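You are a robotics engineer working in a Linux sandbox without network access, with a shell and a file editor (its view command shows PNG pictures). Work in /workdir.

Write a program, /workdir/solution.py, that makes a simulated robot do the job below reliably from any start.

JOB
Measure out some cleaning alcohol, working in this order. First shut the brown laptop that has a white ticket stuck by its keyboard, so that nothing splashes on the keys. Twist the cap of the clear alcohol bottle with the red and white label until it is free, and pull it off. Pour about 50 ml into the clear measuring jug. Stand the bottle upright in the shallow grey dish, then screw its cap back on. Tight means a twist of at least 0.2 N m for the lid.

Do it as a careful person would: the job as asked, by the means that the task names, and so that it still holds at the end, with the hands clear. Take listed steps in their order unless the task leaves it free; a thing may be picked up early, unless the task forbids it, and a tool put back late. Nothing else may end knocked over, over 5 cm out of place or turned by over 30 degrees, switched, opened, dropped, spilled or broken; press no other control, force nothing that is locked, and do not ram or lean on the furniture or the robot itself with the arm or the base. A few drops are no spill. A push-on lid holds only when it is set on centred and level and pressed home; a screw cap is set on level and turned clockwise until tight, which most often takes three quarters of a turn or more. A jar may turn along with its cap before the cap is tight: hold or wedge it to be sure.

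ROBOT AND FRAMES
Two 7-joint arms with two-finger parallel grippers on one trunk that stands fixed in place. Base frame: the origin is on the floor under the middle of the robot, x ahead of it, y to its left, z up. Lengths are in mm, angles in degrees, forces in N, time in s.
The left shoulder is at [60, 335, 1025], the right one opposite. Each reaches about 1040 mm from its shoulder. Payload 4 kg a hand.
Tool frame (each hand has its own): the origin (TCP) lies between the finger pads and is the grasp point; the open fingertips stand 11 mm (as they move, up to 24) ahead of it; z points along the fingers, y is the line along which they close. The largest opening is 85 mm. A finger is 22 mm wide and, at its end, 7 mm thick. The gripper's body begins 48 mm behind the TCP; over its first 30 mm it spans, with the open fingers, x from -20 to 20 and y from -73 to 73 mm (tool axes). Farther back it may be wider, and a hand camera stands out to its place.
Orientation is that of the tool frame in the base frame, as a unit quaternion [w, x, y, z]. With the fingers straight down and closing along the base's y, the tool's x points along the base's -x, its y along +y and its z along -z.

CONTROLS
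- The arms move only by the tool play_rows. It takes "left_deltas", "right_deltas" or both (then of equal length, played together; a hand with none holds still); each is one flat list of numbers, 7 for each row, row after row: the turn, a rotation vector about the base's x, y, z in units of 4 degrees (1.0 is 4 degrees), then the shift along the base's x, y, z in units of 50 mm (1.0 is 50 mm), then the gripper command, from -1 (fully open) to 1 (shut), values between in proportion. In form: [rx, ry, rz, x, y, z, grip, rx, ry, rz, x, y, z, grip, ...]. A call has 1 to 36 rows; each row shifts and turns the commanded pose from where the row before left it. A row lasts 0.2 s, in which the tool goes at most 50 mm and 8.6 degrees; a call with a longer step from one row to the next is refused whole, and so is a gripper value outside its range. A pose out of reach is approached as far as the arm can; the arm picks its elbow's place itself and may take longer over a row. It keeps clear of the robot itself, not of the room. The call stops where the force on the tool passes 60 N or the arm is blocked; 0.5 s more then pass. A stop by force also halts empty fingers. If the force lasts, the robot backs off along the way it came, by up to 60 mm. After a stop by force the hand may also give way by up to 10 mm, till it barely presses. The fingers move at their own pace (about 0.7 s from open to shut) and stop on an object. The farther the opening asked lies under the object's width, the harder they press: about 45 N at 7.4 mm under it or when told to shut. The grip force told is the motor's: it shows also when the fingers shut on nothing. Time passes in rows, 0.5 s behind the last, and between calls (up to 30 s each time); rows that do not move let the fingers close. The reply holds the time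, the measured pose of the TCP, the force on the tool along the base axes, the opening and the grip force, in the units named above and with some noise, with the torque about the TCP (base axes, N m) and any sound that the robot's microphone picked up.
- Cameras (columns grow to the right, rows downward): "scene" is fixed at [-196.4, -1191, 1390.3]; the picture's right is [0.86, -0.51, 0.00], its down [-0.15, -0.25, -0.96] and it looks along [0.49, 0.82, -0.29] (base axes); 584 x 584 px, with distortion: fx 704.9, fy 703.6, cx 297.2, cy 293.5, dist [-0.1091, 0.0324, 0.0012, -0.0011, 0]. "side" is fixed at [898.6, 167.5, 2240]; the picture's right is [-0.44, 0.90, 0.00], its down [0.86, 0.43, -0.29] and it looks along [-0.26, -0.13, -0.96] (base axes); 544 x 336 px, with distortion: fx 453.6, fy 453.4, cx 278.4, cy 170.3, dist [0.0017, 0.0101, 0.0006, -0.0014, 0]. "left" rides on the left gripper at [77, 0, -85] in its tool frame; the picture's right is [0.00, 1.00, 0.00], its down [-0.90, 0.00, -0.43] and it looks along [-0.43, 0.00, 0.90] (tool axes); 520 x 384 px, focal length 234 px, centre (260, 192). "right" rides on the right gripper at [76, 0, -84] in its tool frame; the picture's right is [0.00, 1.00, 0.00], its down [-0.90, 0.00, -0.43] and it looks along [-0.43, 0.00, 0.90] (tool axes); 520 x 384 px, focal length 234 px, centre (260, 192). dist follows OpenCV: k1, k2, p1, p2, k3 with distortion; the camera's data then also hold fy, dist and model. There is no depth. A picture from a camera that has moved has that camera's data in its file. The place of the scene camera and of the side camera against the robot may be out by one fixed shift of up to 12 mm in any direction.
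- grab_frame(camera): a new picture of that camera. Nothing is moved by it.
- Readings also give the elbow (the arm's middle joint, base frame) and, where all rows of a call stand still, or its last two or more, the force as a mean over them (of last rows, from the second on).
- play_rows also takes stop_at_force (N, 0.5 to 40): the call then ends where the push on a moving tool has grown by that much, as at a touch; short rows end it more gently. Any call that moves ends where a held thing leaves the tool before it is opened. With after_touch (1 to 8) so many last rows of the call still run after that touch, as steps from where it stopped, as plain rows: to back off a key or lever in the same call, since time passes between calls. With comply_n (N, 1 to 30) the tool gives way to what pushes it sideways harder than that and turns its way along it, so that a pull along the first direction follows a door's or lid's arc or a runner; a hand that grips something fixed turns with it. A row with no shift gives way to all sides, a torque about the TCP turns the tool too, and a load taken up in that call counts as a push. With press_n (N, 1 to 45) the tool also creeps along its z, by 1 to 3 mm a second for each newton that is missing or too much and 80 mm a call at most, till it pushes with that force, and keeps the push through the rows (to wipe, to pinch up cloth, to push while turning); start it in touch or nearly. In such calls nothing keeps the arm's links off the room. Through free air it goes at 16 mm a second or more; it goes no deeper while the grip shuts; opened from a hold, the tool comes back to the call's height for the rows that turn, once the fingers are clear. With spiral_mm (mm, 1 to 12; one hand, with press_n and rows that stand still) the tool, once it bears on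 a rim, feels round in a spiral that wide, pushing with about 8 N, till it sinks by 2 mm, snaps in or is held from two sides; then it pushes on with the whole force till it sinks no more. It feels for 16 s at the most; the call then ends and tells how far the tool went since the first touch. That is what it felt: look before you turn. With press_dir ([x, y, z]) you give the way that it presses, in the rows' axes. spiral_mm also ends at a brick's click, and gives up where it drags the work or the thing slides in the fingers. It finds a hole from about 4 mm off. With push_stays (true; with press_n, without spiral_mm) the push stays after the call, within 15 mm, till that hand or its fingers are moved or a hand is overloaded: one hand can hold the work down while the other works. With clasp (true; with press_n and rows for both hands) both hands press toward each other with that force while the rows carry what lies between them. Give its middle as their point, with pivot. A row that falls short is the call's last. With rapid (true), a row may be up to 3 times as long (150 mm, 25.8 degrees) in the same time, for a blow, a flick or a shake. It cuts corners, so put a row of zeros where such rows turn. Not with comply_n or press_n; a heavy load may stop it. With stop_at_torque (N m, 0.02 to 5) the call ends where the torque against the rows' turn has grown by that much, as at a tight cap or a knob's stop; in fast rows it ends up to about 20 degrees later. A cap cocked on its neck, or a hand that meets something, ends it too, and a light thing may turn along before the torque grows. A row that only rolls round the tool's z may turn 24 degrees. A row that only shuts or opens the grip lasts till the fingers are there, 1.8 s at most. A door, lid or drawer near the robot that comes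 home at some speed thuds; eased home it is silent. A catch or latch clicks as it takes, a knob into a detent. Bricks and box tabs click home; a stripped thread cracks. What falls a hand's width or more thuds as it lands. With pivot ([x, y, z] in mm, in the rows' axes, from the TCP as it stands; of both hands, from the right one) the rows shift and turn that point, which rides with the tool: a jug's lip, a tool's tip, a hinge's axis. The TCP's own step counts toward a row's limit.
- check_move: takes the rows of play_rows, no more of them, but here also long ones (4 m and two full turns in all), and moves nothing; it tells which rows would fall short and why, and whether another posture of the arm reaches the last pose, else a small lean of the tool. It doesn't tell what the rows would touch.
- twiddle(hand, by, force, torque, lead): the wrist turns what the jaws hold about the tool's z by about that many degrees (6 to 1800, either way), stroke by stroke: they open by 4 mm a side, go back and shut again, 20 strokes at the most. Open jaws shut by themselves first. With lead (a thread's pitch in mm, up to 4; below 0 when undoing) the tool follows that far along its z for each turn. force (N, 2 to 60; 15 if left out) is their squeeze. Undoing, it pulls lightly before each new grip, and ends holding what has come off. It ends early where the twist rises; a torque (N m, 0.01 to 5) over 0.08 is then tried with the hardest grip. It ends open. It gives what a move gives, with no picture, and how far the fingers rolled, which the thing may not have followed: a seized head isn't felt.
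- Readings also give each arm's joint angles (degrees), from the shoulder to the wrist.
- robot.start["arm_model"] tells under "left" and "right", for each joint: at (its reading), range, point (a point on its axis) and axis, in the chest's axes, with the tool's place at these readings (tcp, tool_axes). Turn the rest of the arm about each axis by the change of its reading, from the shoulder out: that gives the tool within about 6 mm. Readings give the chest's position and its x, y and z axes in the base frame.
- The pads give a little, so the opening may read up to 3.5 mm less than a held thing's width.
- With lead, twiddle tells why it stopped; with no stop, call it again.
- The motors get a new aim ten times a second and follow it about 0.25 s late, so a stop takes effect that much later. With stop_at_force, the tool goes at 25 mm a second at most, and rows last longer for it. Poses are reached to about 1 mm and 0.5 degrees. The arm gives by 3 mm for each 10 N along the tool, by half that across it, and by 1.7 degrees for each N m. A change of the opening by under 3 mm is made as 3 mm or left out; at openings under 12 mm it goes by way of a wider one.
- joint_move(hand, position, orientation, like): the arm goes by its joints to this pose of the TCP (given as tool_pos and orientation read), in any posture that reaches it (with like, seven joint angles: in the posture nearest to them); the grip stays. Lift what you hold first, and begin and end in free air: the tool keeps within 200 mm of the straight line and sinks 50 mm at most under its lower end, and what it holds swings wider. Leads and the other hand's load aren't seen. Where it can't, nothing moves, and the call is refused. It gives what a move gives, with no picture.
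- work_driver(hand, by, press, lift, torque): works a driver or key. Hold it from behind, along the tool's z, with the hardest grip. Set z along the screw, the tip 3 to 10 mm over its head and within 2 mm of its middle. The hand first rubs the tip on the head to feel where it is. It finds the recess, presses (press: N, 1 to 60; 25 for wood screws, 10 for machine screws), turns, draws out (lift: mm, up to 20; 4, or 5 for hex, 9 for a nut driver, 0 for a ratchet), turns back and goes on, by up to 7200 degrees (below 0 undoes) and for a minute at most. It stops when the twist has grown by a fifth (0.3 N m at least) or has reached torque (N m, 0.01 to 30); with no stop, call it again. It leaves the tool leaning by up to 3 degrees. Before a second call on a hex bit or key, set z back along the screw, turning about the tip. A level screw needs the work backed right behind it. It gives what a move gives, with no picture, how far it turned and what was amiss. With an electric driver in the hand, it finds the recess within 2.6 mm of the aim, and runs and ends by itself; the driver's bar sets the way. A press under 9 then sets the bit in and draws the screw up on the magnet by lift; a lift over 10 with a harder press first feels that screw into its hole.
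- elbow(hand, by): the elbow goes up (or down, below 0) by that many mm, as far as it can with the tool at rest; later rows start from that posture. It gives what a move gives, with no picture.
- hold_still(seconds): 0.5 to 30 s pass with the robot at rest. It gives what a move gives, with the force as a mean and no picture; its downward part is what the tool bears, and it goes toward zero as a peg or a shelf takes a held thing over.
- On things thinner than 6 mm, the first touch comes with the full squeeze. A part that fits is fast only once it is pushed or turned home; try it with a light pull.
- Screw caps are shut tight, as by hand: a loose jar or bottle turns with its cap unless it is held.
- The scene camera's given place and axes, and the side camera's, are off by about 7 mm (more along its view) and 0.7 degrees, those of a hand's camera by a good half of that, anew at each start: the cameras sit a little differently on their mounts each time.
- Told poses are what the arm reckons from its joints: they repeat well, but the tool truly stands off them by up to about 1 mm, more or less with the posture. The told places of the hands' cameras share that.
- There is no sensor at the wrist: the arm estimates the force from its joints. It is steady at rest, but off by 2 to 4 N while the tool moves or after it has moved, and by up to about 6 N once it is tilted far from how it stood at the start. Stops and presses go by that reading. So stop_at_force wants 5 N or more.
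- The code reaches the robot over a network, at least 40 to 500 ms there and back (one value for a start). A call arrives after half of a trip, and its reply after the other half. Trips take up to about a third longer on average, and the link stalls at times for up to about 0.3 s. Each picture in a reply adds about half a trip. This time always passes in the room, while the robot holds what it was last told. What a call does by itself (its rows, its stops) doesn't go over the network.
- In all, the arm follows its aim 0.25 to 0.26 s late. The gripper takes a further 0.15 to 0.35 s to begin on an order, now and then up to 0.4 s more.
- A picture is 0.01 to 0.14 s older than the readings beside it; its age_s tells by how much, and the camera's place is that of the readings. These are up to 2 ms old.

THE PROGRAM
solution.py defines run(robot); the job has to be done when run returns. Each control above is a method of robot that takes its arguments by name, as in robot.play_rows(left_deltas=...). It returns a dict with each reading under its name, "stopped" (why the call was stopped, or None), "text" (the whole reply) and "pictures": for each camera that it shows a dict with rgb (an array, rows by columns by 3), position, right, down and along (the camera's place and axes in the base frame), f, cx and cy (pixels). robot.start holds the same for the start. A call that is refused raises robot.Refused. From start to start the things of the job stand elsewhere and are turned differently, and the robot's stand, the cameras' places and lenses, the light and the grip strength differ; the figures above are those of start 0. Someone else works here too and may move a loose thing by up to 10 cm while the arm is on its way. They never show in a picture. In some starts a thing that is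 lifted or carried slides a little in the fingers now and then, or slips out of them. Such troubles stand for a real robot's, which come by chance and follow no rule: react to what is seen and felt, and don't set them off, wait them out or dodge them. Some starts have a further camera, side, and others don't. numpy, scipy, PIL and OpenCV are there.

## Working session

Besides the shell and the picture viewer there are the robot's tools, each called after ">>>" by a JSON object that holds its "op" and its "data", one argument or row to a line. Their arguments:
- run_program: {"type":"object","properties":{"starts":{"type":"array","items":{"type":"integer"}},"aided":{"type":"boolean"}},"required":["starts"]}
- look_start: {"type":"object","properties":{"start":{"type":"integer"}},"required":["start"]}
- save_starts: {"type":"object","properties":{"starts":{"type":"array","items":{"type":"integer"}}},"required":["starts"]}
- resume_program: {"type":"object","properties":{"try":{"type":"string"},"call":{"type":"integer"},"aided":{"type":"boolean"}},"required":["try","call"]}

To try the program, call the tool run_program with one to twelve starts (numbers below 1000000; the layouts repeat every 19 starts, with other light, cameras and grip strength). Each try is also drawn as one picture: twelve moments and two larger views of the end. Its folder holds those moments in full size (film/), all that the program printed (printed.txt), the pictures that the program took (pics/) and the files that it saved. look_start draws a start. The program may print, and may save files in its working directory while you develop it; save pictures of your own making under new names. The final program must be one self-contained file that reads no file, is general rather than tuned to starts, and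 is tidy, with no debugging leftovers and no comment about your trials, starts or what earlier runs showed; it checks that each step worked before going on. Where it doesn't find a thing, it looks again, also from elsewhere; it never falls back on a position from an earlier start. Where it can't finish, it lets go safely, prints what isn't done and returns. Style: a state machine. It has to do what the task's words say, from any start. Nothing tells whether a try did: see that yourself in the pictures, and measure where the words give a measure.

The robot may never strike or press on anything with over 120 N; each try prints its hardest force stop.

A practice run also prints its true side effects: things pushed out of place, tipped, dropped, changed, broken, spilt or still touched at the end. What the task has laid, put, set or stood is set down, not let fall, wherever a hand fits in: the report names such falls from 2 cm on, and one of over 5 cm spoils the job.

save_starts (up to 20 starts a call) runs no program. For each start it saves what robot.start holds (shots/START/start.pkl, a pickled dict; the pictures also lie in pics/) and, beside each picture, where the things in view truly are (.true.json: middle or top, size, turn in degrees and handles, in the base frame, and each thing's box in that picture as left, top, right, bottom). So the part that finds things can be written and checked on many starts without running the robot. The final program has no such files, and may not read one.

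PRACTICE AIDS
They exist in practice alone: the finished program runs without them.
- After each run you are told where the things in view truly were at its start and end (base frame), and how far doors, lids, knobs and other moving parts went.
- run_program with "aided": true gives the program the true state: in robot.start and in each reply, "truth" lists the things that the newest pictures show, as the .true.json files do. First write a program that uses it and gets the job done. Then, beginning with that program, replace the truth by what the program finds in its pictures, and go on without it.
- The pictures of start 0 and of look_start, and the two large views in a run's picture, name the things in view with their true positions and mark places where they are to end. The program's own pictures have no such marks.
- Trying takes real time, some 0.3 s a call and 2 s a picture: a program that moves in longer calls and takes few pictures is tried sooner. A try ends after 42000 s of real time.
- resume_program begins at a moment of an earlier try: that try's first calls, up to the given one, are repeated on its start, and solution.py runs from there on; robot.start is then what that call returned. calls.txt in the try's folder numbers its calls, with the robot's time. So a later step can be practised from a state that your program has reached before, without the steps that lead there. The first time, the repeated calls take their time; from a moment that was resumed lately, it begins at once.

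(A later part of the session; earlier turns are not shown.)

```bash
cd /workdir; cat src/e_*.py src/f_*.py
```

```text
# ---------------------------------------------------------------- the robot

LONGEST_LEVER = 800.0


class Trouble(Exception):
    """A step did not work."""


class Arm:
    """One arm's kinematics, from the robot's own model of it."""

    def __init__(self, model, chest):
        self.at = np.array(model["at"])
        self.low, self.high = np.array(model["range"], float).T
        self.points, self.axes = np.array(model["point"]) + chest, unit(model["axis"])
        self.tcp, self.tool = np.array(model["tcp"]) + chest, np.array(model["tool_axes"]).T
        self.shoulder = np.append(self.points[0, :2], self.points[1, 2])
        self.upper = np.linalg.norm(self.points[3] - self.shoulder)
        self.fore = np.linalg.norm(self.points[5] - self.points[3])
        self.hand = np.linalg.norm(self.tcp - self.points[5])

    def forward(self, angles):
        r, t, points, axes = np.eye(3), np.zeros(3), [], []
        for point, axis, change in zip(self.points, self.axes, angles - self.at):
            points.append(r @ point + t)
            axes.append(r @ axis)
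            q = turn(axes[-1], change)
            r, t = q @ r, q @ (t - points[-1]) + points[-1]
        return r @ self.tcp + t, r @ self.tool, np.array(points), np.array(axes)

    def solve(self, pose, angles):
        """Joint angles for the pose, with the rolling joints drawn to their middles, or None."""
        angles = np.array(angles, float)
        for step in range(50):
            tcp, tool, points, axes = self.forward(angles)
            miss = np.append(pose[0] - tcp, 200 * np.radians(rotvec(pose[1] @ tool.T)))
            if step > 20 and np.linalg.norm(miss) < 1:
                return angles
            jacobian = np.hstack([np.cross(axes, tcp - points), 200 * axes]).T
            inverse = jacobian.T @ np.linalg.inv(jacobian @ jacobian.T + 100 * np.eye(6))
            pull = -angles * [0, 0, 0.3, 0, 0.03, 0, 0.03] * (step < 20)
            change = np.degrees(inverse @ miss) + pull - inverse @ jacobian @ pull
            angles = np.clip(angles + change * min(1, 20 / np.abs(change).max()), self.low + 3, self.high - 3)
        return None

    def postures(self, pose):
        """Elbow-up postures for the pose, first those that leave the wrist most room to turn both ways."""
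        base = np.sign(self.axes[0, 2]) * azimuth_of(self.elbow_and_wrist(pose)[1] - self.shoulder)
        found = [self.solve(pose, [base, 25, 0, 95, roll, bend, 0]) for bend in (-45, 45) for roll in (-60, 60)]
        found = sorted((q for q in found if q is not None and abs(q[2]) < 45),
                       key=lambda q: np.sum(q[[2, 4, 6]] ** 2 * [3, 1, 1]))
        return [q for k, q in enumerate(found) if all(np.abs(q - better).max() > 30 for better in found[:k])]

    def elbow_and_wrist(self, pose):
        wrist = pose[0] - self.hand * pose[1][:, 2]
        along, span = unit(wrist - self.shoulder), np.linalg.norm(wrist - self.shoulder)
        out = min((span ** 2 + self.upper ** 2 - self.fore ** 2) / (2 * span), self.upper)
        return self.shoulder + out * along + np.sqrt(self.upper ** 2 - out ** 2) * unit(UP - along[2] * along), wrist

    def spare_reach(self, pose):
        """About how many mm farther out than this pose the arm reaches and can still lift itself."""
        wrist = pose[0] - self.hand * pose[1][:, 2]
        lever = 0.6 * apart(wrist, self.shoulder) + 0.4 * apart(pose[0], self.shoulder)
        return min(self.upper + self.fore - 8 - np.linalg.norm(wrist - self.shoulder), LONGEST_LEVER - lever)

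    def slack(self, pose):
        """About how many mm the pose lies within all the arm's limits; below 0 outside them."""
        elbow, wrist = self.elbow_and_wrist(pose)
        bend = np.degrees(np.arccos(np.clip(unit(wrist - elbow) @ pose[1][:, 2], -1, 1)))
        return min(self.spare_reach(pose), np.linalg.norm(wrist - self.shoulder) - 265, 4 * (self.high[5] - 8 - bend))

    def column(self, pose, top):
        """Poses from this one up to a height: straight up, but inward where the arm would not reach."""
        poses, inward = [pose], heading(azimuth_of(self.shoulder - pose[0]))
        for place, _ in between(pose, moved(pose, (top - pose[0][2]) * UP), 25, 1) if top > pose[0][2] + 5 else []:
            lifted = moved(poses[-1], (place[2] - poses[-1][0][2]) * UP)
            lack = min(0.15 * (place[2] - pose[0][2]), 30) - self.spare_reach(lifted)
            poses.append(moved(lifted, np.clip(lack, 0, 20) * inward))
        return poses


def moved(pose, by):
    return pose[0] + by, pose[1]


def between(a, b, step, degrees):
    """Poses on the straight way from a to b, eased in and out."""
    spin = rotvec(b[1] @ a[1].T)
    rows = max(np.linalg.norm(b[0] - a[0]) / step, np.linalg.norm(spin) / degrees)
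    n = int(np.ceil(rows)) + (2 if rows > 2 else 0) or 1
    speed = np.minimum(1, np.minimum(np.arange(1, n + 1), np.arange(n, 0, -1)) / 3) if rows > 2 else np.ones(n)
    return [(a[0] + s * (b[0] - a[0]), from_rotvec(s * spin) @ a[1]) for s in np.cumsum(speed) / speed.sum()]


def route(*stations, step=35.0, degrees=6.0):
    """Poses on straight lines from the first station through the others."""
    return [pose for a, b in zip(stations, stations[1:]) for pose in between(a, b, step, degrees)]


class Body:
    """The robot's controls in terms of poses: (place, axes) of a tool in the base frame."""

    def __init__(self, robot):
        self.robot, self.reply = robot, robot.start
        chest = np.array(self.reply["chest position"])
        self.arms = {h: Arm(self.reply["arm_model"][h], chest) for h in HANDS}
        self.asked = {h: 85.0 for h in HANDS}
        self.mounts = {h: told_mount(self.reply["pictures"][h], self.pose(h)) for h in HANDS}
        self.settled = True

    def pose(self, hand):
        return pose_in(self.reply, hand)

    def opening(self, hand):
        return self.reply[hand + "_grip_width"]

    def wound(self, hand):
        """Whether one of the arm's rolling joints is near its end."""
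        return np.max(np.abs(self.reply[hand + "_joint angles"][::2])) > self.arms[hand].high[::2].min() - 35

    def holds(self, hand):
        """Whether something keeps the fingers wider than they were told to be."""
        return self.opening(hand) > self.asked[hand] + 3

    def rest(self, seconds=0.5):
        self.reply, self.settled = self.robot.hold_still(seconds=seconds), True

    def shot(self, hand):
        """A new picture with the tool's pose and opening."""
        if not self.settled:
            self.rest()
        return self.robot.grab_frame(camera=hand)["pictures"][hand], self.pose(hand), self.opening(hand)

    def look(self, hand):
        return View(*self.shot(hand), self.mounts[hand])

    def correct_mount(self, hand):
        """Finds where the camera truly sits, from the open fingers in the first picture."""
        start = self.robot.start
        view = View(start["pictures"][hand], pose_in(start, hand), self.opening(hand), self.mounts[hand])
        shift = mount_error([view])
        if shift is not None:
            self.mounts[hand] = self.mounts[hand][0] + shift, self.mounts[hand][1]

    def rows(self, hand, poses):
        rows, before = [], self.pose(hand)
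        for pose in poses:
            rows.append([*(rotvec(pose[1] @ before[1].T) / 4), *((pose[0] - before[0]) / 50),
                         1 - 2 * self.asked[hand] / 85])
            before = pose
        return [{hand + "_deltas": [float(v) for row in rows[i:i + 36] for v in row]}
                for i in range(0, len(rows), 36)]

    def follow(self, hand, poses, **options):
        """Plays one row for each pose; tells why it stopped early, or None."""
        for call in self.rows(hand, poses):
            self.reply, self.settled = self.robot.play_rows(**call, **options), False
            if self.reply["stopped"]:
                break
        return self.reply["stopped"]

    def can_follow(self, hand, poses):
        poses = poses[::-1][::int(np.ceil(len(poses) / 36))][::-1]
        return "would fall short" not in self.robot.check_move(**self.rows(hand, poses)[0])["text"]

    def arrived(self, hand, pose):
        here = self.pose(hand)
        return np.linalg.norm(here[0] - pose[0]) < 5 and np.linalg.norm(rotvec(here[1] @ pose[1].T)) < 3

    def move(self, hand, *stations, step=35.0, degrees=6.0):
        """Goes through the poses on straight lines."""
        poses = route(self.pose(hand), *stations, step=step, degrees=degrees)
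        stopped = self.follow(hand, poses)
        if not stopped and not self.arrived(hand, poses[-1]):
            stopped = self.follow(hand, between(self.pose(hand), poses[-1], step / 2, degrees / 2))
        if stopped or not self.arrived(hand, poses[-1]):
            raise Trouble(f"the {hand} hand did not get to its place: {stopped or 'out of reach'}")

    def shift(self, hand, by, step=35.0):
        place, axes = self.pose(hand)
        self.move(hand, (place + by, axes), step=step)

    def touch(self, hand, by, force, step=2.5):
        """Shifts slowly till something resists with that force; tells whether something did."""
        place, axes = self.pose(hand)
        shares = np.linspace(0, 1, int(np.linalg.norm(by) / step) + 2)[1:]
        return bool(self.follow(hand, [(place + s * by, axes) for s in shares], stop_at_force=force))

    def by_joints(self, hand, pose, like, may_halve=True):
        """Goes to a pose in a posture; by way of the posture half way there if it is refused in one go."""
        x, y, z, w = Rotation.from_matrix(pose[1]).as_quat().tolist()
        try:
            self.reply = self.robot.joint_move(hand=hand, position=pose[0].tolist(),
                                               orientation=[w, x, y, z], like=like.tolist())
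        except self.robot.Refused:
            middle = (like + self.reply[hand + "_joint angles"]) / 2
            halfway = self.arms[hand].forward(middle)[:2]
            if not may_halve or halfway[0][2] < min(pose[0][2], self.pose(hand)[0][2]) - 50:
                raise
            self.by_joints(hand, halfway, middle, False)
            self.by_joints(hand, pose, like, False)
        self.settled = False
        if self.reply["stopped"]:
            raise Trouble(f"the {hand} arm was stopped: {self.reply['stopped']}")

    def swing(self, hand, pose, *onward):
        """Goes to a pose in free air by the joints, into a posture from which the arm can go on to the other poses."""
        postures = self.arms[hand].postures(pose)
        for like in postures + postures[:len(postures) > 1]:
            with contextlib.suppress(self.robot.Refused):
                self.by_joints(hand, pose, like)
                if not onward or self.can_follow(hand, route(pose, *onward)):
                    break
        if not self.arrived(hand, pose):
            self.move(hand, pose)

    def grip(self, hand, opening):
        self.asked[hand] = opening
        self.follow(hand, [self.pose(hand)])



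# ---------------------------------------------------------------- poses

HOLD_PITCH, CAP_PITCH = 12.0, 50.0
PITCHES = (30, 40, CAP_PITCH, 70, 90, 105, 120)  # at which a cap on the desk may be taken
CAP_IN_TOOL = Round([-11.6, 0, 23.3], tool_axes(0, CAP_PITCH).T @ UP)
BOTTLE_GRIP, CAP_GRIP, CAP_RELEASE = 52.0, 22.0, 44.0
STREAM_THROW, RIM_ROOM = 20.0, 10.0
WATCH_HEIGHT, WATCH_BACK = 300.0, 195.0


# Bodies are rows of spheres: x, y, z and radius.

def hand_body(pose, opening):
    gap = opening / 2
    fingers = [(0, side * y, z, r) for side in (1, -1)
               for y, z, r in ((gap + 2, 12, 12), (gap + 8, -15, 16), (30 + gap * 0.55, -50, 26))]
    rest = [(-10, 0, -100, 45), (75, 0, -95, 28), (45, 0, -145, 45)] + [(0, 0, z, 48) for z in (-150, -200, -255, -310)]
    spheres = np.array(fingers + rest, float)
    return np.column_stack([spheres[:, :3] @ pose[1].T + pose[0], spheres[:, 3]])


def arm_body(arm, pose, opening):
    forearm = line(*arm.elbow_and_wrist(pose), 5)[0]
    return np.vstack([hand_body(pose, opening), np.column_stack([forearm, np.full(5, 50)])])


def bottle_body(bottle):
    return np.array([[*bottle.at(height), r] for height, r in ((25, 34), (60, 34), (95, 34), (130, 24), (158, 17))])


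def jug_body(jug, spread):
    """The jug, with room for its handle within spread degrees of where it is."""
    wall = [(a, *sphere) for a in range(0, 360, 20) for sphere in ((58, 133, 14), (42, 95, 20), (38, 55, 20), (36, 20, 18))]
    handle = [(a, *sphere) for a in range(-spread, spread + 1, 20) for sphere in ((78, 105, 24), (70, 55, 28))]
    return np.array([[*jug.point(out * heading(a) + height * UP), r] for a, out, height, r in wall + handle])


def laptop_body(laptop):
    """The rim of the shut laptop."""
    r = LAPTOP["shut"] / 2 - 2
    rim = joined(sides((r - LAPTOP["depth"], -r), (r - LAPTOP["half"], LAPTOP["half"] - r), r + 2, r))[0]
    return np.column_stack([laptop.point(rim), np.full(len(rim), r)])


def room(a, b):
    return float((np.linalg.norm(a[:, None, :3] - b[:, :3], axis=2) - a[:, None, 3] - b[:, 3]).min())


def surface(body):
    ways = unit(box((-1, 0.01, 1), (-1, 0, 1), (-1, 0, 1)))
    return (body[:, None, :3] + body[:, None, 3:] * ways).reshape(-1, 3)


def aligning(a, b):
    """The smallest turn that takes the direction a to b."""
    return from_rotvec(np.degrees(np.arccos(np.clip(a @ b, -1, 1))) * unit(np.cross(a, b) + [1e-9, 0, 0]))


def station(place, azimuth, pitch):
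    return np.array(place, float), tool_axes(azimuth, pitch)


def holding(held, target, azimuth, pitch):
    """The tool's pose that puts a round thing, given in the tool's frame, at the target."""
    axes = tool_axes(azimuth, pitch)
    axes = aligning(axes @ held.axis, target.axis) @ axes
    return target.foot - axes @ held.foot, axes


def grasp_pose(foot, azimuth, back=0.0):
    return foot + GRIP_HEIGHT * UP - back * heading(azimuth), tool_axes(azimuth, HOLD_PITCH)


def cap_pose(underside, azimuth, held=CAP_IN_TOOL):
    return holding(held, Round(underside), azimuth, CAP_PITCH)


def hooking_path(held, mouth, azimuth):
    """Poses that tip the cap, hook its near edge over the neck, push it forward, and level it as it goes down."""
    stations = [holding(held, Round(mouth + out * heading(azimuth) + up * UP, turn(heading(azimuth + 90), tip) @ UP),
                        azimuth, CAP_PITCH)
                for out, up, tip in ((-3, 6, -15), (-3, 1.3, -15), (2.2, 1, -15), (2.2, -3, -6), (0, -6, 0), (0, -10.5, 0))]
    return stations[:1] + route(*stations, step=1.1, degrees=2.5)


def stroke_range(arm, bottle, hold_azimuth):
    """The azimuths between which the right hand can turn the cap, beside the holding hand."""
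    natural = azimuth_of(bottle.foot - arm.shoulder)
    free = [a for a in np.arange(natural - 45, natural + 61, 5) if a > hold_azimuth + 38
            and min(arm.slack(cap_pose(bottle.at(CAP["seat"] + up), a)) for up in (0, 40)) > 8]
    return (free[0], min(free[-1], free[0] + 90)) if free else (natural, natural)


def hold_azimuth(arms, foot, jug):
    """From where the left hand best holds the bottle at this place."""
    obstacle = jug_body(jug, 180)

    def merit(azimuth):
        poses = [grasp_pose(foot, azimuth, back) for back in (0, 65, 130)]
        slack = min(arms["left"].slack(pose) for pose in poses)
        free = min(room(hand_body(pose, 85), obstacle) for pose in poses)
        low, high = stroke_range(arms["right"], Round(foot), azimuth)
        return 3 * min(slack, 14) + 3 * min(free, 25) + 0.5 * (high - low) - 0.2 * abs(azimuth + 70)

    return max(np.arange(-120, 1, 5.0), key=merit)


def pour_pose(held, aim, azimuth, tilt):
    """The left tool's pose at a tilt. It turns about a point from which the stream falls on the aim
    while the lower knuckle stays over the jug's rim."""
    upright = holding(held, Round((0, 0, 0)), azimuth, HOLD_PITCH)
    level = np.zeros(3), turn(heading(azimuth), 90) @ upright[1]
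    stream = held.carried_by(level).at(BOTTLE["mouth"]) + STREAM_THROW * heading(azimuth - 90)
    over = max(-surface(hand_body(level, 60))[:, 2].min(), upright[0][2]) + RIM_ROOM
    return aim - stream * [1, 1, 0] + (JUG["height"] + over) * UP, turn(heading(azimuth), tilt) @ upright[1]


def pour_plan(arm, held, jug):
    """The aim on the jug's floor, as near its middle as the arm reaches, the left hand's azimuth,
    and by how much the jug is still too far away."""
    natural = azimuth_of(jug.origin - arm.shoulder)

    def slack(aim, azimuth):
        return min(arm.slack(pour_pose(held, aim, azimuth, tilt)) for tilt in (0, 50, 95))

    for nearer in range(0, 29, 4):
        aim = jug.origin - nearer * heading(natural)
        azimuth = max(natural + np.arange(-20, 31, 2), key=lambda a: min(slack(aim, a), 40) - 0.1 * abs(a - natural))
        if slack(aim, azimuth) > 12:
            break
    return aim, azimuth, max(8 - slack(aim, azimuth), 0)


def rim_pose(arm, jug):
    """The right tool's pose round the jug's wall, on a side away from the handle and the spout."""
    natural = azimuth_of(jug.origin - arm.shoulder)

    def posed(azimuth, side):
        axes = turn(heading(azimuth), -6 * side) @ tool_axes(azimuth, 55)
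        corner = jug.origin + (JUG["radius"] - 3) * heading(azimuth + 90 * side) + (JUG["height"] - 17) * UP
        return corner - axes @ [-11, 0, fingertip(0)], axes

    def merit(choice):
        across = abs(np.sin(np.radians(choice[0] + 90 * choice[1] - jug.yaw)))
        return 100 * across + 2 * min(arm.slack(posed(*choice)), 30) - 0.2 * abs(choice[0] - natural)

    return posed(*max([(natural + a, side) for a in range(-50, 51, 10) for side in (1, -1)], key=merit))


def way_down(arm, pose, obstacles):
    """How much room the right hand has as it comes straight down to a pose."""
    poses = [moved(pose, up * UP) for up in (0, 60, 130, 200)]
    return min(min(arm.slack(p), room(hand_body(p, CAP_RELEASE), obstacles)) for p in poses)


def cap_grasp(cap, azimuth, pitch):
    """The right tool's pose round a cap on the desk, with the fingertips clear of the desk."""
    axes = tool_axes(azimuth, pitch)
    place = cap.at(CAP["middle"]) - axes @ CAP_IN_TOOL.at(CAP["middle"])
    tips = place + box((-11, 11), (0,), (fingertip(CAP["height"]),)) @ axes.T
    return place + max(0, cap.lowest() + 3 - tips[:, 2].min()) * UP, axes


def righting_pitch(axis):
    """The hand's pitch at which a cap with this axis in the tool's frame is nearest to upright, and how near."""
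    up, pitch = max(((tool_axes(0, pitch) @ axis)[2], pitch) for pitch in range(PITCHES[0], PITCHES[-1] + 1, 5))
    return pitch, up


def best_grasp(arm, cap, obstacles, view):
    """The azimuth and pitch at which to take the cap so that it can be turned toward upright, and the room there."""
    natural = azimuth_of(cap.foot - arm.shoulder)
    lying = abs(cap.axis[2]) < 0.5
    azimuths = azimuth_of(cap.axis) + np.arange(0, 360, 90) if lying else natural + np.arange(-75, 106, 15)
    under = np.append(cap.at(CAP["middle"])[:2], cap.lowest())
    finger_places = box((-12, -6, 0, 6), (-31, -27, -23, 23, 27, 31), (0,))

    def merit(choice):
        pose = cap_grasp(cap, *choice)
        clutter = cluttered(view, under + finger_places @ turn(UP, choice[0]).T, under + disc(24, 50)).mean()
        return (4 * min(way_down(arm, pose, obstacles), 35 if cap.axis[2] > 0.5 else 10) - 60 * clutter
                + 100 * righting_pitch(cap.axis @ pose[1])[1]
                - 0.1 * abs(choice[1] - CAP_PITCH) + 3 * np.cos(np.radians(choice[0] - natural - 15)))

    choice = max([(a, pitch) for a in azimuths for pitch in PITCHES], key=merit)
    return choice, way_down(arm, cap_grasp(cap, *choice), obstacles)


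def rest_pose(arm, held, spots, between_places, obstacles):
    """The right tool's pose that lays the cap, as nearly upright as it can, on a bare place with room round it.
    A cap that is not upright yet gets room to be turned on."""
    pitch, up = righting_pitch(held.axis)

    def posed(spot, aside, pitch):
        axes = tool_axes(azimuth_of(spot - arm.shoulder) + aside, pitch)
        cap = held.carried_by((np.zeros(3), axes))
        return spot - cap.at(CAP["middle"]) * [1, 1, 0] - cap.lowest() * UP, axes

    def merit(choice):
        spot, clutter, aside = choice
        pitches = {pitch, CAP_PITCH if up > 0.7 else PITCHES[0], CAP_PITCH if up > 0.7 else PITCHES[-1]}
        free = min(way_down(arm, posed(spot, aside, p), obstacles) for p in pitches)
        detour = sum(apart(spot, place) for place in between_places) + apart(spot, arm.shoulder)
        return 3 * min(free, 32) - 500 * clutter - 0.05 * abs(aside - 15) - 0.04 * detour

    roomy = [(spot, clutter) for spot, clutter in spots if room(np.array([[*(spot + 60 * UP), 30]]), obstacles) > 20
             and arm.slack(posed(spot, 15, pitch)) > -30]
    if not roomy:
        raise Trouble("there is no place for the cap")
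    spot, _, aside = max([(*s, aside) for s in sorted(roomy, key=lambda s: s[1])[:150] for aside in range(-45, 76, 20)],
                         key=merit)
    return posed(spot, aside, pitch)


def vantages(arm, target, obstacles):
    """Poses, the best first, from which the right hand's camera looks down on a place on the desk."""
    natural = azimuth_of(target - arm.shoulder)

    def posed(azimuth):
        return target + WATCH_HEIGHT * UP - WATCH_BACK * heading(azimuth), tool_axes(azimuth, CAP_PITCH)

    def merit(azimuth):
        free = room(arm_body(arm, posed(azimuth), 85), obstacles)
        return 2 * min(arm.slack(posed(azimuth)), 50) + 2 * min(free, 90) - 0.3 * abs(azimuth - natural - 20)

    return [posed(azimuth) for azimuth in sorted(natural + np.arange(-30, 101, 13), key=merit, reverse=True)]
```

```bash
cd /workdir; sed -n 1,330p src/g_job.py
```

```text
# ---------------------------------------------------------------- the job

# Stations for a hand: its place, azimuth and pitch.
PARKED = {"left": ((370, 260, 1150), 0, 36), "right": ((380, -400, 1130), 15, 42)}
SURVEY = [[("left", *PARKED["left"]), ("right", (430, -130, 1130), -10, 44), ("right", *PARKED["right"])],
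          [("left", (440, 380, 1180), -25, 45), ("right", (450, -330, 1160), -15, 55)],
          [("left", (380, 150, 1200), 5, 60), ("right", (350, -200, 1200), 20, 60), ("right", (330, -520, 1200), 35, 45)]]
TRAVEL_HEIGHT, SWING_HEIGHT, CARRY_HEIGHT = 245.0, 340.0, 190.0
WAIT_BACK, CLEAR_OF_CAP, MOST_SLIDE, READY_TILT = 130.0, 24.0, 16.0, 50.0
LEAD, TIGHT_TORQUE = 3.5, 0.6
WANTED_ML, ML_PER_MM = 50.0, np.pi * BOTTLE["inner"] ** 2 / 1000
# The tilt at which the bottle would run out down to a level, and the share of that which it does in one go.
LEVELS, TILTS, RUN_OUT = (0, 20, 45, 58, 72, 100), (103, 96.5, 90, 87, 84, 78), 0.67
MOST_VISITS = 12


class Job:
    """A state machine: each state is a method that does one step, checks it, and names the next state."""

    def __init__(self, robot):
        self.body = Body(robot)
        self.left, self.right = (self.body.arms[hand] for hand in HANDS)
        self.things = dict.fromkeys(SHAPES)
        self.desk = self.lid = self.spots = self.watched = self.cap_view = None
        self.bottle = self.cap = None  # where they last stood or lay
        self.held = self.held_cap = None  # how they sit in the hands
        self.azimuth = self.aim = self.seat = None
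        self.full = self.level = self.planned = self.tilted = None
        self.tilt_error = 0.0
        self.capped, self.lifted = True, False
        self.stray = False  # the cap is off and not standing upright at a place chosen for it
        self.lid_shut = self.poured = self.tight = False

    def in_dish(self):
        if self.lifted or not (self.bottle and self.things["dish"]):
            return False
        off = np.abs(self.things["dish"].own(self.bottle.foot)[:2])
        return bool(np.all(off < np.array(DISH["half"]) - BOTTLE["radius"] + 2))

    def at_bottle(self):
        return np.linalg.norm(self.body.pose("left")[0] - self.bottle_now().at(GRIP_HEIGHT)) < WAIT_BACK + 20

    def slid(self):
        """Whether the bottle has slid so far in the fingers that it needs a new grip."""
        return -self.held.foot @ self.held.axis > GRIP_HEIGHT + MOST_SLIDE

    def next_step(self):
        """The state that takes the job on from where it stands."""
        placed = self.poured and self.in_dish()
        if not self.lid_shut:
            return "survey"
        if self.held_cap and (self.stray or not placed or self.held_cap.axis @ CAP_IN_TOOL.axis < 0.92):
            return "put_cap_down"
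        if self.stray:
            return "fetch_cap" if self.cap_view else "search_cap"
        if placed and self.at_bottle() and (self.tight or not self.capped):
            return "let_go" if self.tight else "set_cap" if self.held_cap else "fetch_cap"
        if not self.held:
            return "go_to_bottle"
        if placed:
            return "tighten"
        if self.poured:
            return "go_to_dish"
        if self.slid():
            return "regrip"
        return "measure" if self.tilted else "uncap" if self.capped else "go_to_jug"

    # -- finding things

    def survey(self):
        body, views = self.body, []
        if self.desk is None:
            for hand in HANDS:
                body.correct_mount(hand)
        found = dict.fromkeys(SHAPES)
        for stations in SURVEY:
            for hand, *where in stations:
                body.swing(hand, station(*where))
                if body.opening(hand) < 80:
                    body.grip(hand, 85.0)
                views.append(body.look(hand))
            self.bottle = self.bottle or find_bottle(views, np.arange(600, 950, 12), True)
            if self.bottle is None:
                continue
            self.desk = self.bottle.foot[2]
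            for view in views:
                hide_bottle(view, self.bottle)
            for name, middle in (("laptop", (800, 200)), ("dish", (650, -100)), ("jug", (650, -200))):
                found[name] = found[name] or find_shape(name, views, np.array([*middle, self.desk]), 450)
                self.things[name] = found[name] or self.things[name]
            if all(self.things.values()):
                self.lid = lid_angle(views, self.things["laptop"])
                self.spots = bare_spots(views, self.things["dish"].origin)
                return "shut_lid"
        raise Trouble("not everything was found")

    def on_desk(self, place):
        return np.append(place[:2], self.desk)

    def bottle_now(self):
        return self.held.carried_by(self.body.pose("left")) if self.held else self.bottle

    def obstacles(self):
        """What the right hand has to keep clear of."""
        return np.vstack([jug_body(self.things["jug"], 20), laptop_body(self.things["laptop"]), bottle_body(self.bottle_now()),
                          arm_body(self.left, self.body.pose("left"), self.body.opening("left"))])

    def look_past_left(self, correct_mount=False):
        """A picture of the right camera without the left hand and the bottle."""
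        body, view = self.body, self.body.look("right")
        if correct_mount:
            body.mounts["right"] = fit_mount(view, self.bottle_now(), body.mounts["right"])
            view.mount_at(body.mounts["right"])
        hide_bottle(view, self.bottle_now())
        for sphere in hand_body(body.pose("left"), body.opening("left")):
            view.hide(surface(sphere[None]))
        return view

    def rise(self, hand, height=TRAVEL_HEIGHT):
        """Lifts a hand to a height at which it clears everything on the desk."""
        self.body.follow(hand, self.body.arms[hand].column(self.body.pose(hand), self.desk + height)[1:])
        if self.body.pose(hand)[0][2] < self.desk + TRAVEL_HEIGHT - 35:
            raise Trouble(f"the {hand} hand did not come up")

    def travel(self, pose, *onward, hand="right"):
        """Takes a hand over everything on the desk to a pose from which it can go on to the others.
        Where the arm needs a new posture for that, it goes higher and by its joints."""
        body, arm = self.body, self.body.arms[hand]
        self.rise(hand)
        here, down = body.pose(hand), arm.column(pose, self.desk + TRAVEL_HEIGHT)[::-1]
        near = apart(here[0], pose[0]) < 120 and np.linalg.norm(rotvec(pose[1] @ here[1].T)) < 50
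        if body.wound(hand) or not (near and body.can_follow(hand, route(here, *down, *onward))):
            down = arm.column(pose, self.desk + SWING_HEIGHT)[::-1]
            self.rise(hand, SWING_HEIGHT)
            body.swing(hand, *down, *onward)
        body.move(hand, *down, step=26)

    def park(self, hand):
        pose = station(*PARKED[hand])
        if not self.body.arrived(hand, pose):
            self.travel(pose, hand=hand)

    def watch(self, name, left_poses):
        """Finds the jug or the dish with the right camera, from out of the way of these poses of the left hand."""
        avoid = np.vstack([self.obstacles()] + [arm_body(self.left, pose, 60) for pose in left_poses]
                          + [bottle_body(self.held.carried_by(pose)) for pose in left_poses])
        before = self.on_desk(self.things[name].origin)
        self.body.asked["right"] = 85.0
        for pose, span in zip(vantages(self.right, before, avoid), (130, 130, 250, 400)):
            self.travel(pose)
            self.watched = self.look_past_left(correct_mount=True)
            found = find_shape(name, [self.watched], before, span)
            if found:
                self.things[name] = found
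                return apart(found.origin, before)
        raise Trouble(f"the {name} was not found")

    def unmoved(self, name):
        return still_there(name, self.things[name], self.watched, self.look_past_left())

    # -- the laptop

    def shut_lid(self):
        body, laptop = self.body, self.things["laptop"]
        side = 60 if laptop.own(self.bottle.foot)[1] < 100 else -90

        def on_lid(angle):
            c, s = np.cos(np.radians(angle)), np.sin(np.radians(angle))
            r = LAPTOP["lid"] - np.interp(angle, [45, 88], [35, 15])
            tip = laptop.point([-r * c + 5 * s, side, LAPTOP["hinge"] + r * s + 5 * c])
            axes = tool_axes(laptop.yaw, np.interp(angle, [0, 45, 90], [78, 48, 45]))
            return tip - fingertip(0) * axes[:, 2], axes

        start = on_lid(self.lid + 18)
        body.asked["left"] = 0.0
        body.move("left", moved(start, [-60, 0, 100]), moved(start, 60 * UP), start)
        stuck = body.follow("left", [on_lid(a) for a in np.arange(self.lid + 16, 5, -2)])
        if not stuck:
            body.touch("left", -45 * UP, 15)
        place, axes = body.pose("left")
        gap = (place + fingertip(0) * axes[:, 2])[2] - self.desk - LAPTOP["shut"]
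        body.asked["left"] = 85.0
        body.shift("left", max(220 - gap, 60) * UP)
        if gap > 12 or find_shape("laptop", [body.look("left")], laptop.origin, 30):
            raise Trouble("the lid is not shut")
        self.lid_shut = True
        return self.next_step()

    # -- the bottle

    def go_to_bottle(self):
        """Looks for the bottle from over the place where the left hand is to come in."""
        body = self.body
        self.park("right")
        self.azimuth = hold_azimuth(body.arms, self.bottle.foot, self.things["jug"])
        for back, up in ((WAIT_BACK, 170), (220, 220), (60, 300)):
            self.travel(moved(grasp_pose(self.bottle.foot, self.azimuth, back), up * UP),
                        *(grasp_pose(self.bottle.foot, self.azimuth, b) for b in (WAIT_BACK, 0)), hand="left")
            seen = find_bottle([body.look("left")], [self.bottle.foot[2]], self.capped)
            if seen:
                off, self.bottle = apart(seen.foot, self.bottle.foot), seen
                return "take_bottle" if off < 25 and back == WAIT_BACK else "go_to_bottle"
        raise Trouble("the bottle was not found standing")

    def take_bottle(self):
        body, views = self.body, []
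        for back, step in ((WAIT_BACK, 35), (60, 20), (0, 15)):
            body.move("left", grasp_pose(self.bottle.foot, self.azimuth, back), step=step)
            views.append(body.look("left"))
            seen = fit_standing(views[-1:], self.bottle, self.capped, 2 if back == WAIT_BACK else 0.5)
            if seen is None or apart(seen.foot, self.bottle.foot) > 8:
                body.shift("left", (back - WAIT_BACK) * heading(self.azimuth))
                return "go_to_bottle"
            self.bottle = seen
        seen, body.mounts["left"] = fit_with_mount(views, self.bottle, self.capped, body.mounts["left"])
        self.bottle = seen or self.bottle
        view, bottle = self.grip_bottle()
        if self.full is None:
            self.desk = self.bottle.foot[2]
            self.seat = cap_height(view, bottle) or CAP["seat"]
            self.full = self.level = liquid_level(view, bottle)
            if self.full is None:
                self.release_bottle()
                raise Trouble("the liquid's level cannot be seen")
        return self.next_step()

    def grip_bottle(self):
        body = self.body
        body.move("left", grasp_pose(self.bottle.foot, self.azimuth), step=8)
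        body.grip("left", BOTTLE_GRIP)
        self.held = self.bottle.in_tool(body.pose("left"))
        return self.check_bottle()

    def release_bottle(self):
        self.body.grip("left", 85.0)
        self.held, self.lifted = None, False
        self.body.shift("left", -WAIT_BACK * heading(self.azimuth), step=20)

    def check_bottle(self):
        """Measures how the bottle sits in the left hand; gives the picture and the bottle."""
        view = self.body.look("left")
        seen = self.body.holds("left") and fit_held(view, self.bottle_now(), self.capped)
        if not seen:
            raise Trouble("the bottle is not seen in the hand")
        self.held = seen.in_tool(view.tool)
        return view, seen

    def hold_at(self, foot, azimuth):
        return holding(self.held, Round(foot), azimuth, HOLD_PITCH)

    def lift(self):
        """Takes the bottle straight up, till its foot clears everything on the desk."""
        self.lifted = True
        self.body.move("left", self.hold_at(self.on_desk(self.bottle_now().foot) + CARRY_HEIGHT * UP, self.azimuth),
                       step=20, degrees=4)

    def carry(self, foot, azimuth):
        """Takes the lifted bottle across to a place, and down."""
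        self.azimuth = azimuth
        self.body.move("left", self.hold_at(self.on_desk(foot) + CARRY_HEIGHT * UP, azimuth), self.hold_at(foot, azimuth),
                       step=20, degrees=4)

    def regrip(self):
        """Stands the bottle where it was taken from and lets go of it."""
        self.lift()
        self.carry(self.bottle.at(60), hold_azimuth(self.body.arms, self.bottle.foot, self.things["jug"]))
        if not self.body.touch("left", -70 * UP, 6):
            raise Trouble("the bottle did not come to stand")
        self.release_bottle()
        return self.next_step()

    # -- pouring

    def go_to_jug(self):
        aim, azimuth, _ = pour_plan(self.left, self.held, self.things["jug"])
        poses = [pour_pose(self.held, aim, azimuth, tilt) for tilt in (0, 45, 90)]
        raised = self.hold_at(self.on_desk(self.bottle_now().foot) + CARRY_HEIGHT * UP, self.azimuth)
        if self.watch("jug", poses + between(raised, moved(poses[0], 35 * UP), 150, 90) + [raised]) > 25:
            return "go_to_jug"
        if pour_plan(self.left, self.held, self.things["jug"])[2]:
            return "bring_jug_nearer"
        self.lift()
        self.check_bottle()
        if self.slid():
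            return "regrip"
        self.aim, azimuth, _ = pour_plan(self.left, self.held, self.things["jug"])
        self.carry(self.held.carried_by(pour_pose(self.held, self.aim, azimuth, 0)).foot, azimuth)
        self.check_bottle()
        return "regrip" if self.slid() else "pour"

    def bring_jug_nearer(self):
        """Slides the jug by its rim to where the left arm can pour into it."""
        body, jug = self.body, self.things["jug"]
        way = (pour_plan(self.left, self.held, jug)[2] + 5) * heading(azimuth_of(self.left.shoulder - jug.origin))
        pose = rim_pose(self.right, Placed(*self.on_desk(jug.origin), jug.yaw))
        body.asked["right"] = 40.0
        self.travel(moved(pose, 45 * UP))
        seen = find_shape("jug", [self.look_past_left()], self.on_desk(jug.origin), 30)
        if not seen or apart(seen.origin, jug.origin) > 8 or body.touch("right", -45 * UP, 8):
            self.rise("right")
            return "go_to_jug"
        body.grip("right", 0.0)
        body.shift("right", way, step=6)
        body.grip("right", 40.0)
        self.things["jug"] = Placed(*(jug.origin + way), jug.yaw)
        self.rise("right")
        return "go_to_jug"

    def tilt(self, first, last, step):
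        return [pour_pose(self.held, self.aim, self.azimuth, tilt)
                for tilt in np.linspace(first, last, int(np.ceil(abs(last - first) / step)) + 1)[1:]]

    def tilt_for(self, level):
        return np.interp(self.level - (self.level - level) / RUN_OUT, LEVELS, TILTS)

    def pour(self):
        """Tilts the bottle for a few seconds, the first time for a little less than is wanted."""
        body = self.body
        body.move("left", pour_pose(self.held, self.aim, self.azimuth, 0), *self.tilt(0, READY_TILT, 5), step=20)
        self.check_bottle()
        if self.slid() or not self.unmoved("jug"):
            body.move("left", *self.tilt(READY_TILT, 0, 5), step=20)
            return self.next_step()
        self.planned = self.full - (WANTED_ML - (7 if self.poured_ml() < 10 else 0)) / ML_PER_MM
        self.tilted = self.tilt_for(self.planned) + self.tilt_error
        brink = np.interp(self.level, LEVELS, TILTS) + self.tilt_error - 4
        rising = self.tilt(READY_TILT, brink, 5) + self.tilt(brink, self.tilted, 1.5)
        falling = self.tilt(self.tilted, self.tilted - 8, 3) + self.tilt(self.tilted - 8, 0, 6)
```

```bash
cd /workdir; sed -n 330,660p src/g_job.py
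```

```text
        falling = self.tilt(self.tilted, self.tilted - 8, 3) + self.tilt(self.tilted - 8, 0, 6)
        if body.follow("left", rising + rising[-1:] * 22 + falling):
            self.planned = None
            body.move("left", pour_pose(self.held, self.aim, self.azimuth, 0))
        return "measure"

    def poured_ml(self):
        return (self.full - self.level) * ML_PER_MM

    def measure(self):
        """Reads the level, and learns from it how the next tilt has to differ from the table."""
        self.body.rest(1.5)
        level = liquid_level(*self.check_bottle())
        if self.slid():
            return "regrip"
        if level and self.planned:
            self.tilt_error = self.tilted - self.tilt_for(level)
        self.level, self.tilted = level or min(self.planned or self.level, LOWEST_LEVEL), None
        self.poured = self.poured_ml() > WANTED_ML - 5
        return "pour" if self.lifted and not self.poured else self.next_step()

    # -- the dish

    def go_to_dish(self):
        dish = self.on_desk(self.things["dish"].origin)
        azimuth = hold_azimuth(self.body.arms, dish, self.things["jug"])
        self.lift()
        self.carry(dish - WAIT_BACK * heading(azimuth) + 75 * UP, azimuth)
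        self.check_bottle()
        return "go_to_dish" if self.watch("dish", [grasp_pose(dish, azimuth)]) > 25 else "stand_bottle"

    def stand_bottle(self):
        body, dish = self.body, self.things["dish"]
        body.move("left", self.hold_at(dish.origin + 60 * UP, self.azimuth), step=20)
        self.check_bottle()
        body.move("left", self.hold_at(dish.origin + 22 * UP, self.azimuth), step=10)
        if not self.unmoved("dish") or not body.touch("left", -28 * UP, 6):
            return "go_to_dish"
        bottle = self.check_bottle()[1]
        if bottle.foot[2] > self.desk + DISH["rim"] - 3:
            return "go_to_dish"
        self.bottle = Round(bottle.foot)
        self.release_bottle()
        self.check_standing()
        return self.next_step()

    def check_standing(self):
        """Measures where the bottle stands before the open left hand; gives the picture."""
        view = self.body.look("left")
        seen = fit_standing([view], self.bottle, self.capped, 1)
        if seen is None:
            raise Trouble("the bottle is not seen standing where it was left")
        self.bottle = seen
        return view

    # -- the cap

    def seen_cap_height(self):
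        """The height of the cap on the bottle, as the left camera sees it; None if it sees none."""
        view = self.body.look("left")
        return cap_height(view, self.held and fit_held(view, self.bottle_now(), True) or self.bottle_now())

    def lose_cap(self, last):
        self.cap, self.held_cap, self.cap_view = settled(last, self.desk), None, None
        self.capped, self.stray = False, True
        return "search_cap"

    def check_cap(self):
        """Measures how the cap sits in the right hand; gives the picture."""
        view = self.body.look("right")
        cap, match = fit_cap([view], self.held_cap.carried_by(view.tool), view.tool[1][:, 2], (3, 0.01, 1, 0.01))
        if not self.body.holds("right"):
            raise Trouble("the cap is not in the hand")
        if match > 0.5:
            self.held_cap = cap.in_tool(view.tool)
        return view

    def go_over_cap(self, height, first, last):
        """Takes the open right hand over the cap, for strokes between two azimuths; gives the bottle as it sees it."""
        self.body.asked["right"] = 60.0
        strokes = [cap_pose(self.bottle.at(height), a) for a in (first, last, first, last)]
        self.travel(cap_pose(self.bottle.at(height + 40), (first + last) / 2), *strokes)
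        self.body.move("right", cap_pose(self.bottle.at(height + 40), first))
        cap, match = fit_cap([self.body.look("right")], Round(self.bottle.at(height)), heading(0), (4, 4, 0.5, 0.01), 14)
        self.body.asked["right"] = CAP_RELEASE
        return Round(cap.at(-height)) if match > 0.5 else self.bottle

    def stroke(self, bottle, height, first, last, step, lead=0.0, **options):
        """Swings the right hand round the neck from one azimuth to another."""
        angles = np.linspace(first, last, int(abs(last - first) / step) + 2)[1:]
        return self.body.follow("right", [cap_pose(bottle.at(height + lead * (a - first) / 360), a) for a in angles],
                                **options)

    def grip_cap(self, bottle, height, azimuth):
        self.body.move("right", cap_pose(bottle.at(height), azimuth), step=12)
        self.body.grip("right", CAP_GRIP)
        if not self.body.holds("right"):
            raise Trouble("the cap is not between the fingers")

    def uncap(self):
        body = self.body
        low, high = stroke_range(self.right, self.bottle, self.azimuth)
        height = self.seen_cap_height()
        if height is None:
            return self.lose_cap(self.bottle)
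        bottle = self.go_over_cap(height, low, high)
        for turned in np.arange(high - low, 1000, high - low):
            self.grip_cap(bottle, height, low)
            self.stroke(bottle, height, low, high, 5, LEAD)
            height = self.seen_cap_height() or height
            if turned >= 350 or height > self.seat + 3.4:
                gripped = body.pose("right")
                if not body.touch("right", 8 * UP, 8):
                    self.held_cap, self.capped = Round(bottle.at(height)).in_tool(gripped), False
                    body.touch("right", 20 * UP, 10)
                    self.rise("right")
                    self.check_cap()
                    return self.next_step()
                if not body.holds("right"):
                    return self.lose_cap(self.bottle)
                body.move("right", gripped)
            body.grip("right", CAP_RELEASE)
            self.stroke(bottle, height, high, low, 7)
        raise Trouble("the cap does not come free")

    def put_cap_down(self):
        body, dish = self.body, self.on_desk(self.things["dish"].origin)
        coming = [arm_body(self.left, grasp_pose(foot, hold_azimuth(body.arms, foot, self.things["jug"]), back), 85)
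                  for foot in (self.bottle.foot, dish) for back in (0, WAIT_BACK)]
        obstacles = np.vstack([self.obstacles(), bottle_body(Round(dish)), *coming])
        spots = [(self.on_desk(spot), clutter) for spot, clutter in self.spots]
        here = body.pose("right")[0]
        pose = rest_pose(self.right, self.held_cap, spots, (here, dish), obstacles)
        self.travel(moved(pose, 14 * UP))
        if not body.touch("right", -22 * UP, 6) or body.pose("right")[0][2] > pose[0][2] + 10:
            self.spots = [s for s in self.spots if apart(s[0], pose[0]) > 50]
            raise Trouble("there is no bare desk under the cap")
        self.cap = settled(self.held_cap.carried_by(body.pose("right")), self.desk)
        body.grip("right", 60.0)
        self.held_cap = None
        body.shift("right", 70 * UP, step=20)
        self.stray = not self.spot_cap() or self.cap.axis[2] < 0.9
        self.rise("right")
        return self.next_step()

    def spot_cap(self):
        """Looks for the cap with the right camera; tells whether it lies about as it was thought to."""
        view, before = self.look_past_left(), self.cap
        seen = find_cap(view, self.desk, self.things["laptop"], before)
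        self.cap, self.cap_view = seen or before, seen and view
        return bool(seen) and apart(seen.foot, before.foot) < 15 and seen.axis @ before.axis > 0.95

    def clear_left(self):
        """Takes the left hand off the standing bottle and out of the way."""
        if self.held:
            self.release_bottle()
        self.park("left")

    def search_cap(self):
        """Looks for the cap on the bottle's neck, then from above, round the place where it was last seen."""
        self.park("right")
        if self.at_bottle() and self.seen_cap_height():
            self.capped, self.stray = True, False
            return self.next_step()
        self.clear_left()
        self.body.asked["right"] = 85.0
        for shift in ((0, 0, 0), (-200, 0, 0), (0, -250, 0), (0, 250, 0), (150, 0, 0)):
            for pose in vantages(self.right, self.on_desk(self.cap.foot) + shift, self.obstacles())[:6:5]:
                if self.right.slack(pose) > 0:
                    self.travel(pose)
                    self.spot_cap()
                    if self.cap_view:
                        return "fetch_cap"
        raise Trouble("the cap was not found")

    def fetch_cap(self):
        body = self.body
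        if self.stray:
            self.clear_left()
        (azimuth, pitch), free = best_grasp(self.right, self.cap, self.obstacles(), self.cap_view)
        if free < -8:
            self.stray = True
            raise Trouble("there is no room to take the cap")
        body.asked["right"] = 60.0
        self.travel(moved(cap_grasp(self.cap, azimuth, pitch), 70 * UP), cap_grasp(self.cap, azimuth, pitch))
        if not self.spot_cap():
            self.stray = True
            return self.next_step()
        body.asked["right"] = CAP_RELEASE
        body.move("right", moved(cap_grasp(self.cap, azimuth, pitch), 35 * UP), step=15)
        body.touch("right", -35 * UP, 10)
        endways = abs(self.cap.axis @ body.pose("right")[1][:, 1]) > 0.7
        body.grip("right", CAP["height"] - 8 if endways else CAP_GRIP)
        self.held_cap = self.cap.in_tool(body.pose("right"))
        self.rise("right")
        if not body.holds("right"):
            raise Trouble("the cap is not in the hand")
        return self.next_step()

    def check_cap_from_left(self, offset):
        """Measures from the side how the cap sits in the right hand, whose arm reckons places off by offset."""
        if not self.body.holds("right"):
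            raise Trouble("the cap is not in the hand")
        view, tool = self.body.look("left"), moved(self.body.pose("right"), -offset)
        view.hide_finger(tool, self.body.opening("right"), np.sign((view.eye - tool[0]) @ tool[1][:, 1]))
        cap, match = fit_cap([view], self.held_cap.carried_by(tool), tool[1][:, 2], (3, 0.01, 3, 5), 16)
        if match > 0.5:
            self.held_cap = cap.in_tool(tool)
        return self.held_cap.carried_by(self.body.pose("right"))

    def set_cap(self):
        """Sets the cap on the neck, lined up from above by the right camera and from the side by the left."""
        body = self.body
        azimuth = stroke_range(self.right, self.bottle, self.azimuth)[1]
        body.grip("left", 85.0)
        self.held = None
        self.check_standing()
        body.move("left", moved(grasp_pose(self.bottle.foot, self.azimuth, 22), 22 * UP), step=20)
        self.check_standing()
        self.travel(cap_pose(self.bottle.at(BOTTLE["mouth"] + 15) - 50 * heading(azimuth), azimuth),
                    *hooking_path(self.held_cap, self.bottle.at(BOTTLE["mouth"]), azimuth))
        view = self.check_cap()
        view.hide(self.held_cap.carried_by(view.tool).corners(CAP["radius"] + 2, 0, CAP["height"]))
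        neck = fit_neck(view, self.bottle) or self.bottle
        offset = neck.foot - self.bottle.foot
        body.move("right", cap_pose(neck.at(BOTTLE["mouth"] + 15), azimuth, self.held_cap), step=15)
        for aside in (0, 1.2, -1.2):
            for _ in range(3):
                body.move("right", cap_pose(neck.at(BOTTLE["mouth"] + 6), azimuth, self.held_cap), step=4)
                cap = self.check_cap_from_left(offset)
                if apart(cap.foot, neck.foot) < 2 and cap.lean() < 3:
                    break
            path = hooking_path(self.held_cap, neck.at(BOTTLE["mouth"]) + aside * heading(azimuth + 90), azimuth)
            body.move("right", path[0], step=3, degrees=4)
            body.follow("right", path[1:], stop_at_force=7)
            if self.check_cap_from_left(offset).foot[2] < neck.at(BOTTLE["mouth"] - 6)[2]:
                body.grip("right", CAP_RELEASE)
                self.held_cap, self.capped = None, True
                self.rise("right")
                self.grip_bottle()
                return self.next_step()
            body.shift("right", 6 * UP, step=3)
        raise Trouble("the cap does not go over the neck")

    def tighten(self):
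        """Turns the cap down till it is on its seat and has twice resisted."""
        body = self.body
        low, high = stroke_range(self.right, self.bottle, self.azimuth)
        height, seated, jammed = self.seen_cap_height(), 0, 0
        if height is None:
            return self.lose_cap(self.bottle)
        bottle = self.go_over_cap(height, high, low)
        for _ in range(int(540 / (high - low)) + 3):
            self.grip_cap(bottle, height, high)
            stopped = self.stroke(bottle, height - 0.5, high, low, 4, LEAD, stop_at_torque=TIGHT_TORQUE)
            reached = azimuth_of(body.pose("right")[1][:, 2])
            body.grip("right", CAP_RELEASE)
            body.shift("right", CLEAR_OF_CAP * UP, step=12)
            before, height = height, self.seen_cap_height()
            if height is None:
                raise Trouble("no cap is seen on the bottle")
            seated += height < self.seat + 0.5
            jammed += bool(stopped) and not seated and height > before - 0.3
            self.tight = seated >= (2 if stopped else 3)
            if self.tight or jammed == 2:
                break
            self.stroke(bottle, height + CLEAR_OF_CAP, reached, high, 7)
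        self.rise("right")
        return self.next_step() if self.tight else "uncap"

    # -- ends

    def let_go(self):
        if self.held:
            self.release_bottle()
        self.check_standing()
        self.body.shift("left", 150 * UP)
        print(f"Done: about {self.poured_ml():.0f} ml were poured.")
        return "done"

    def recover(self):
        """Sees what the hands still hold and takes them clear."""
        body = self.body
        body.rest(1)
        if self.desk is None:
            return "survey"
        if self.held and not body.holds("left"):
            self.bottle = Round(self.on_desk(self.bottle_now().foot)) if self.lifted else self.bottle
            self.release_bottle()
        if self.lifted and self.bottle_now().lean() > 20:
            body.move("left", pour_pose(self.held, self.aim, self.azimuth, 0))
        if self.held_cap and not body.holds("right"):
            self.lose_cap(self.held_cap.carried_by(body.pose("right")))
        if not self.held_cap:
            body.grip("right", max(body.asked["right"], CAP_RELEASE))
        self.park("right")
        if not self.held:
            self.rise("left", SWING_HEIGHT)
        return self.next_step()

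    def give_up(self):
        """Sets down what the hands hold, takes them clear and tells what is left."""
        for needed, step in ((self.held_cap, self.put_cap_down), (self.lifted, self.regrip),
                             (self.lid_shut, lambda: self.park("right")), (self.lid_shut, self.clear_left)):
            with contextlib.suppress(Trouble, self.body.robot.Refused):
                if needed:
                    step()
        steps = {"shutting the laptop": self.lid_shut, "pouring 50 ml": self.poured,
                 "standing the bottle in the dish": self.in_dish(), "screwing the cap back on": self.tight}
        print("Not done:", ", ".join(step for step, done in steps.items() if not done) or "the last check")
        return "done"


def run(robot):
    job, state, visits = Job(robot), "survey", collections.Counter()
    while state != "done":
        visits[state] += 1
        if visits[state] > MOST_VISITS:
            state = "give_up"
        try:
            state = getattr(job, state)()
        except (Trouble, robot.Refused) as trouble:
            print(f"{state}: {trouble}")
            state = "recover"
```

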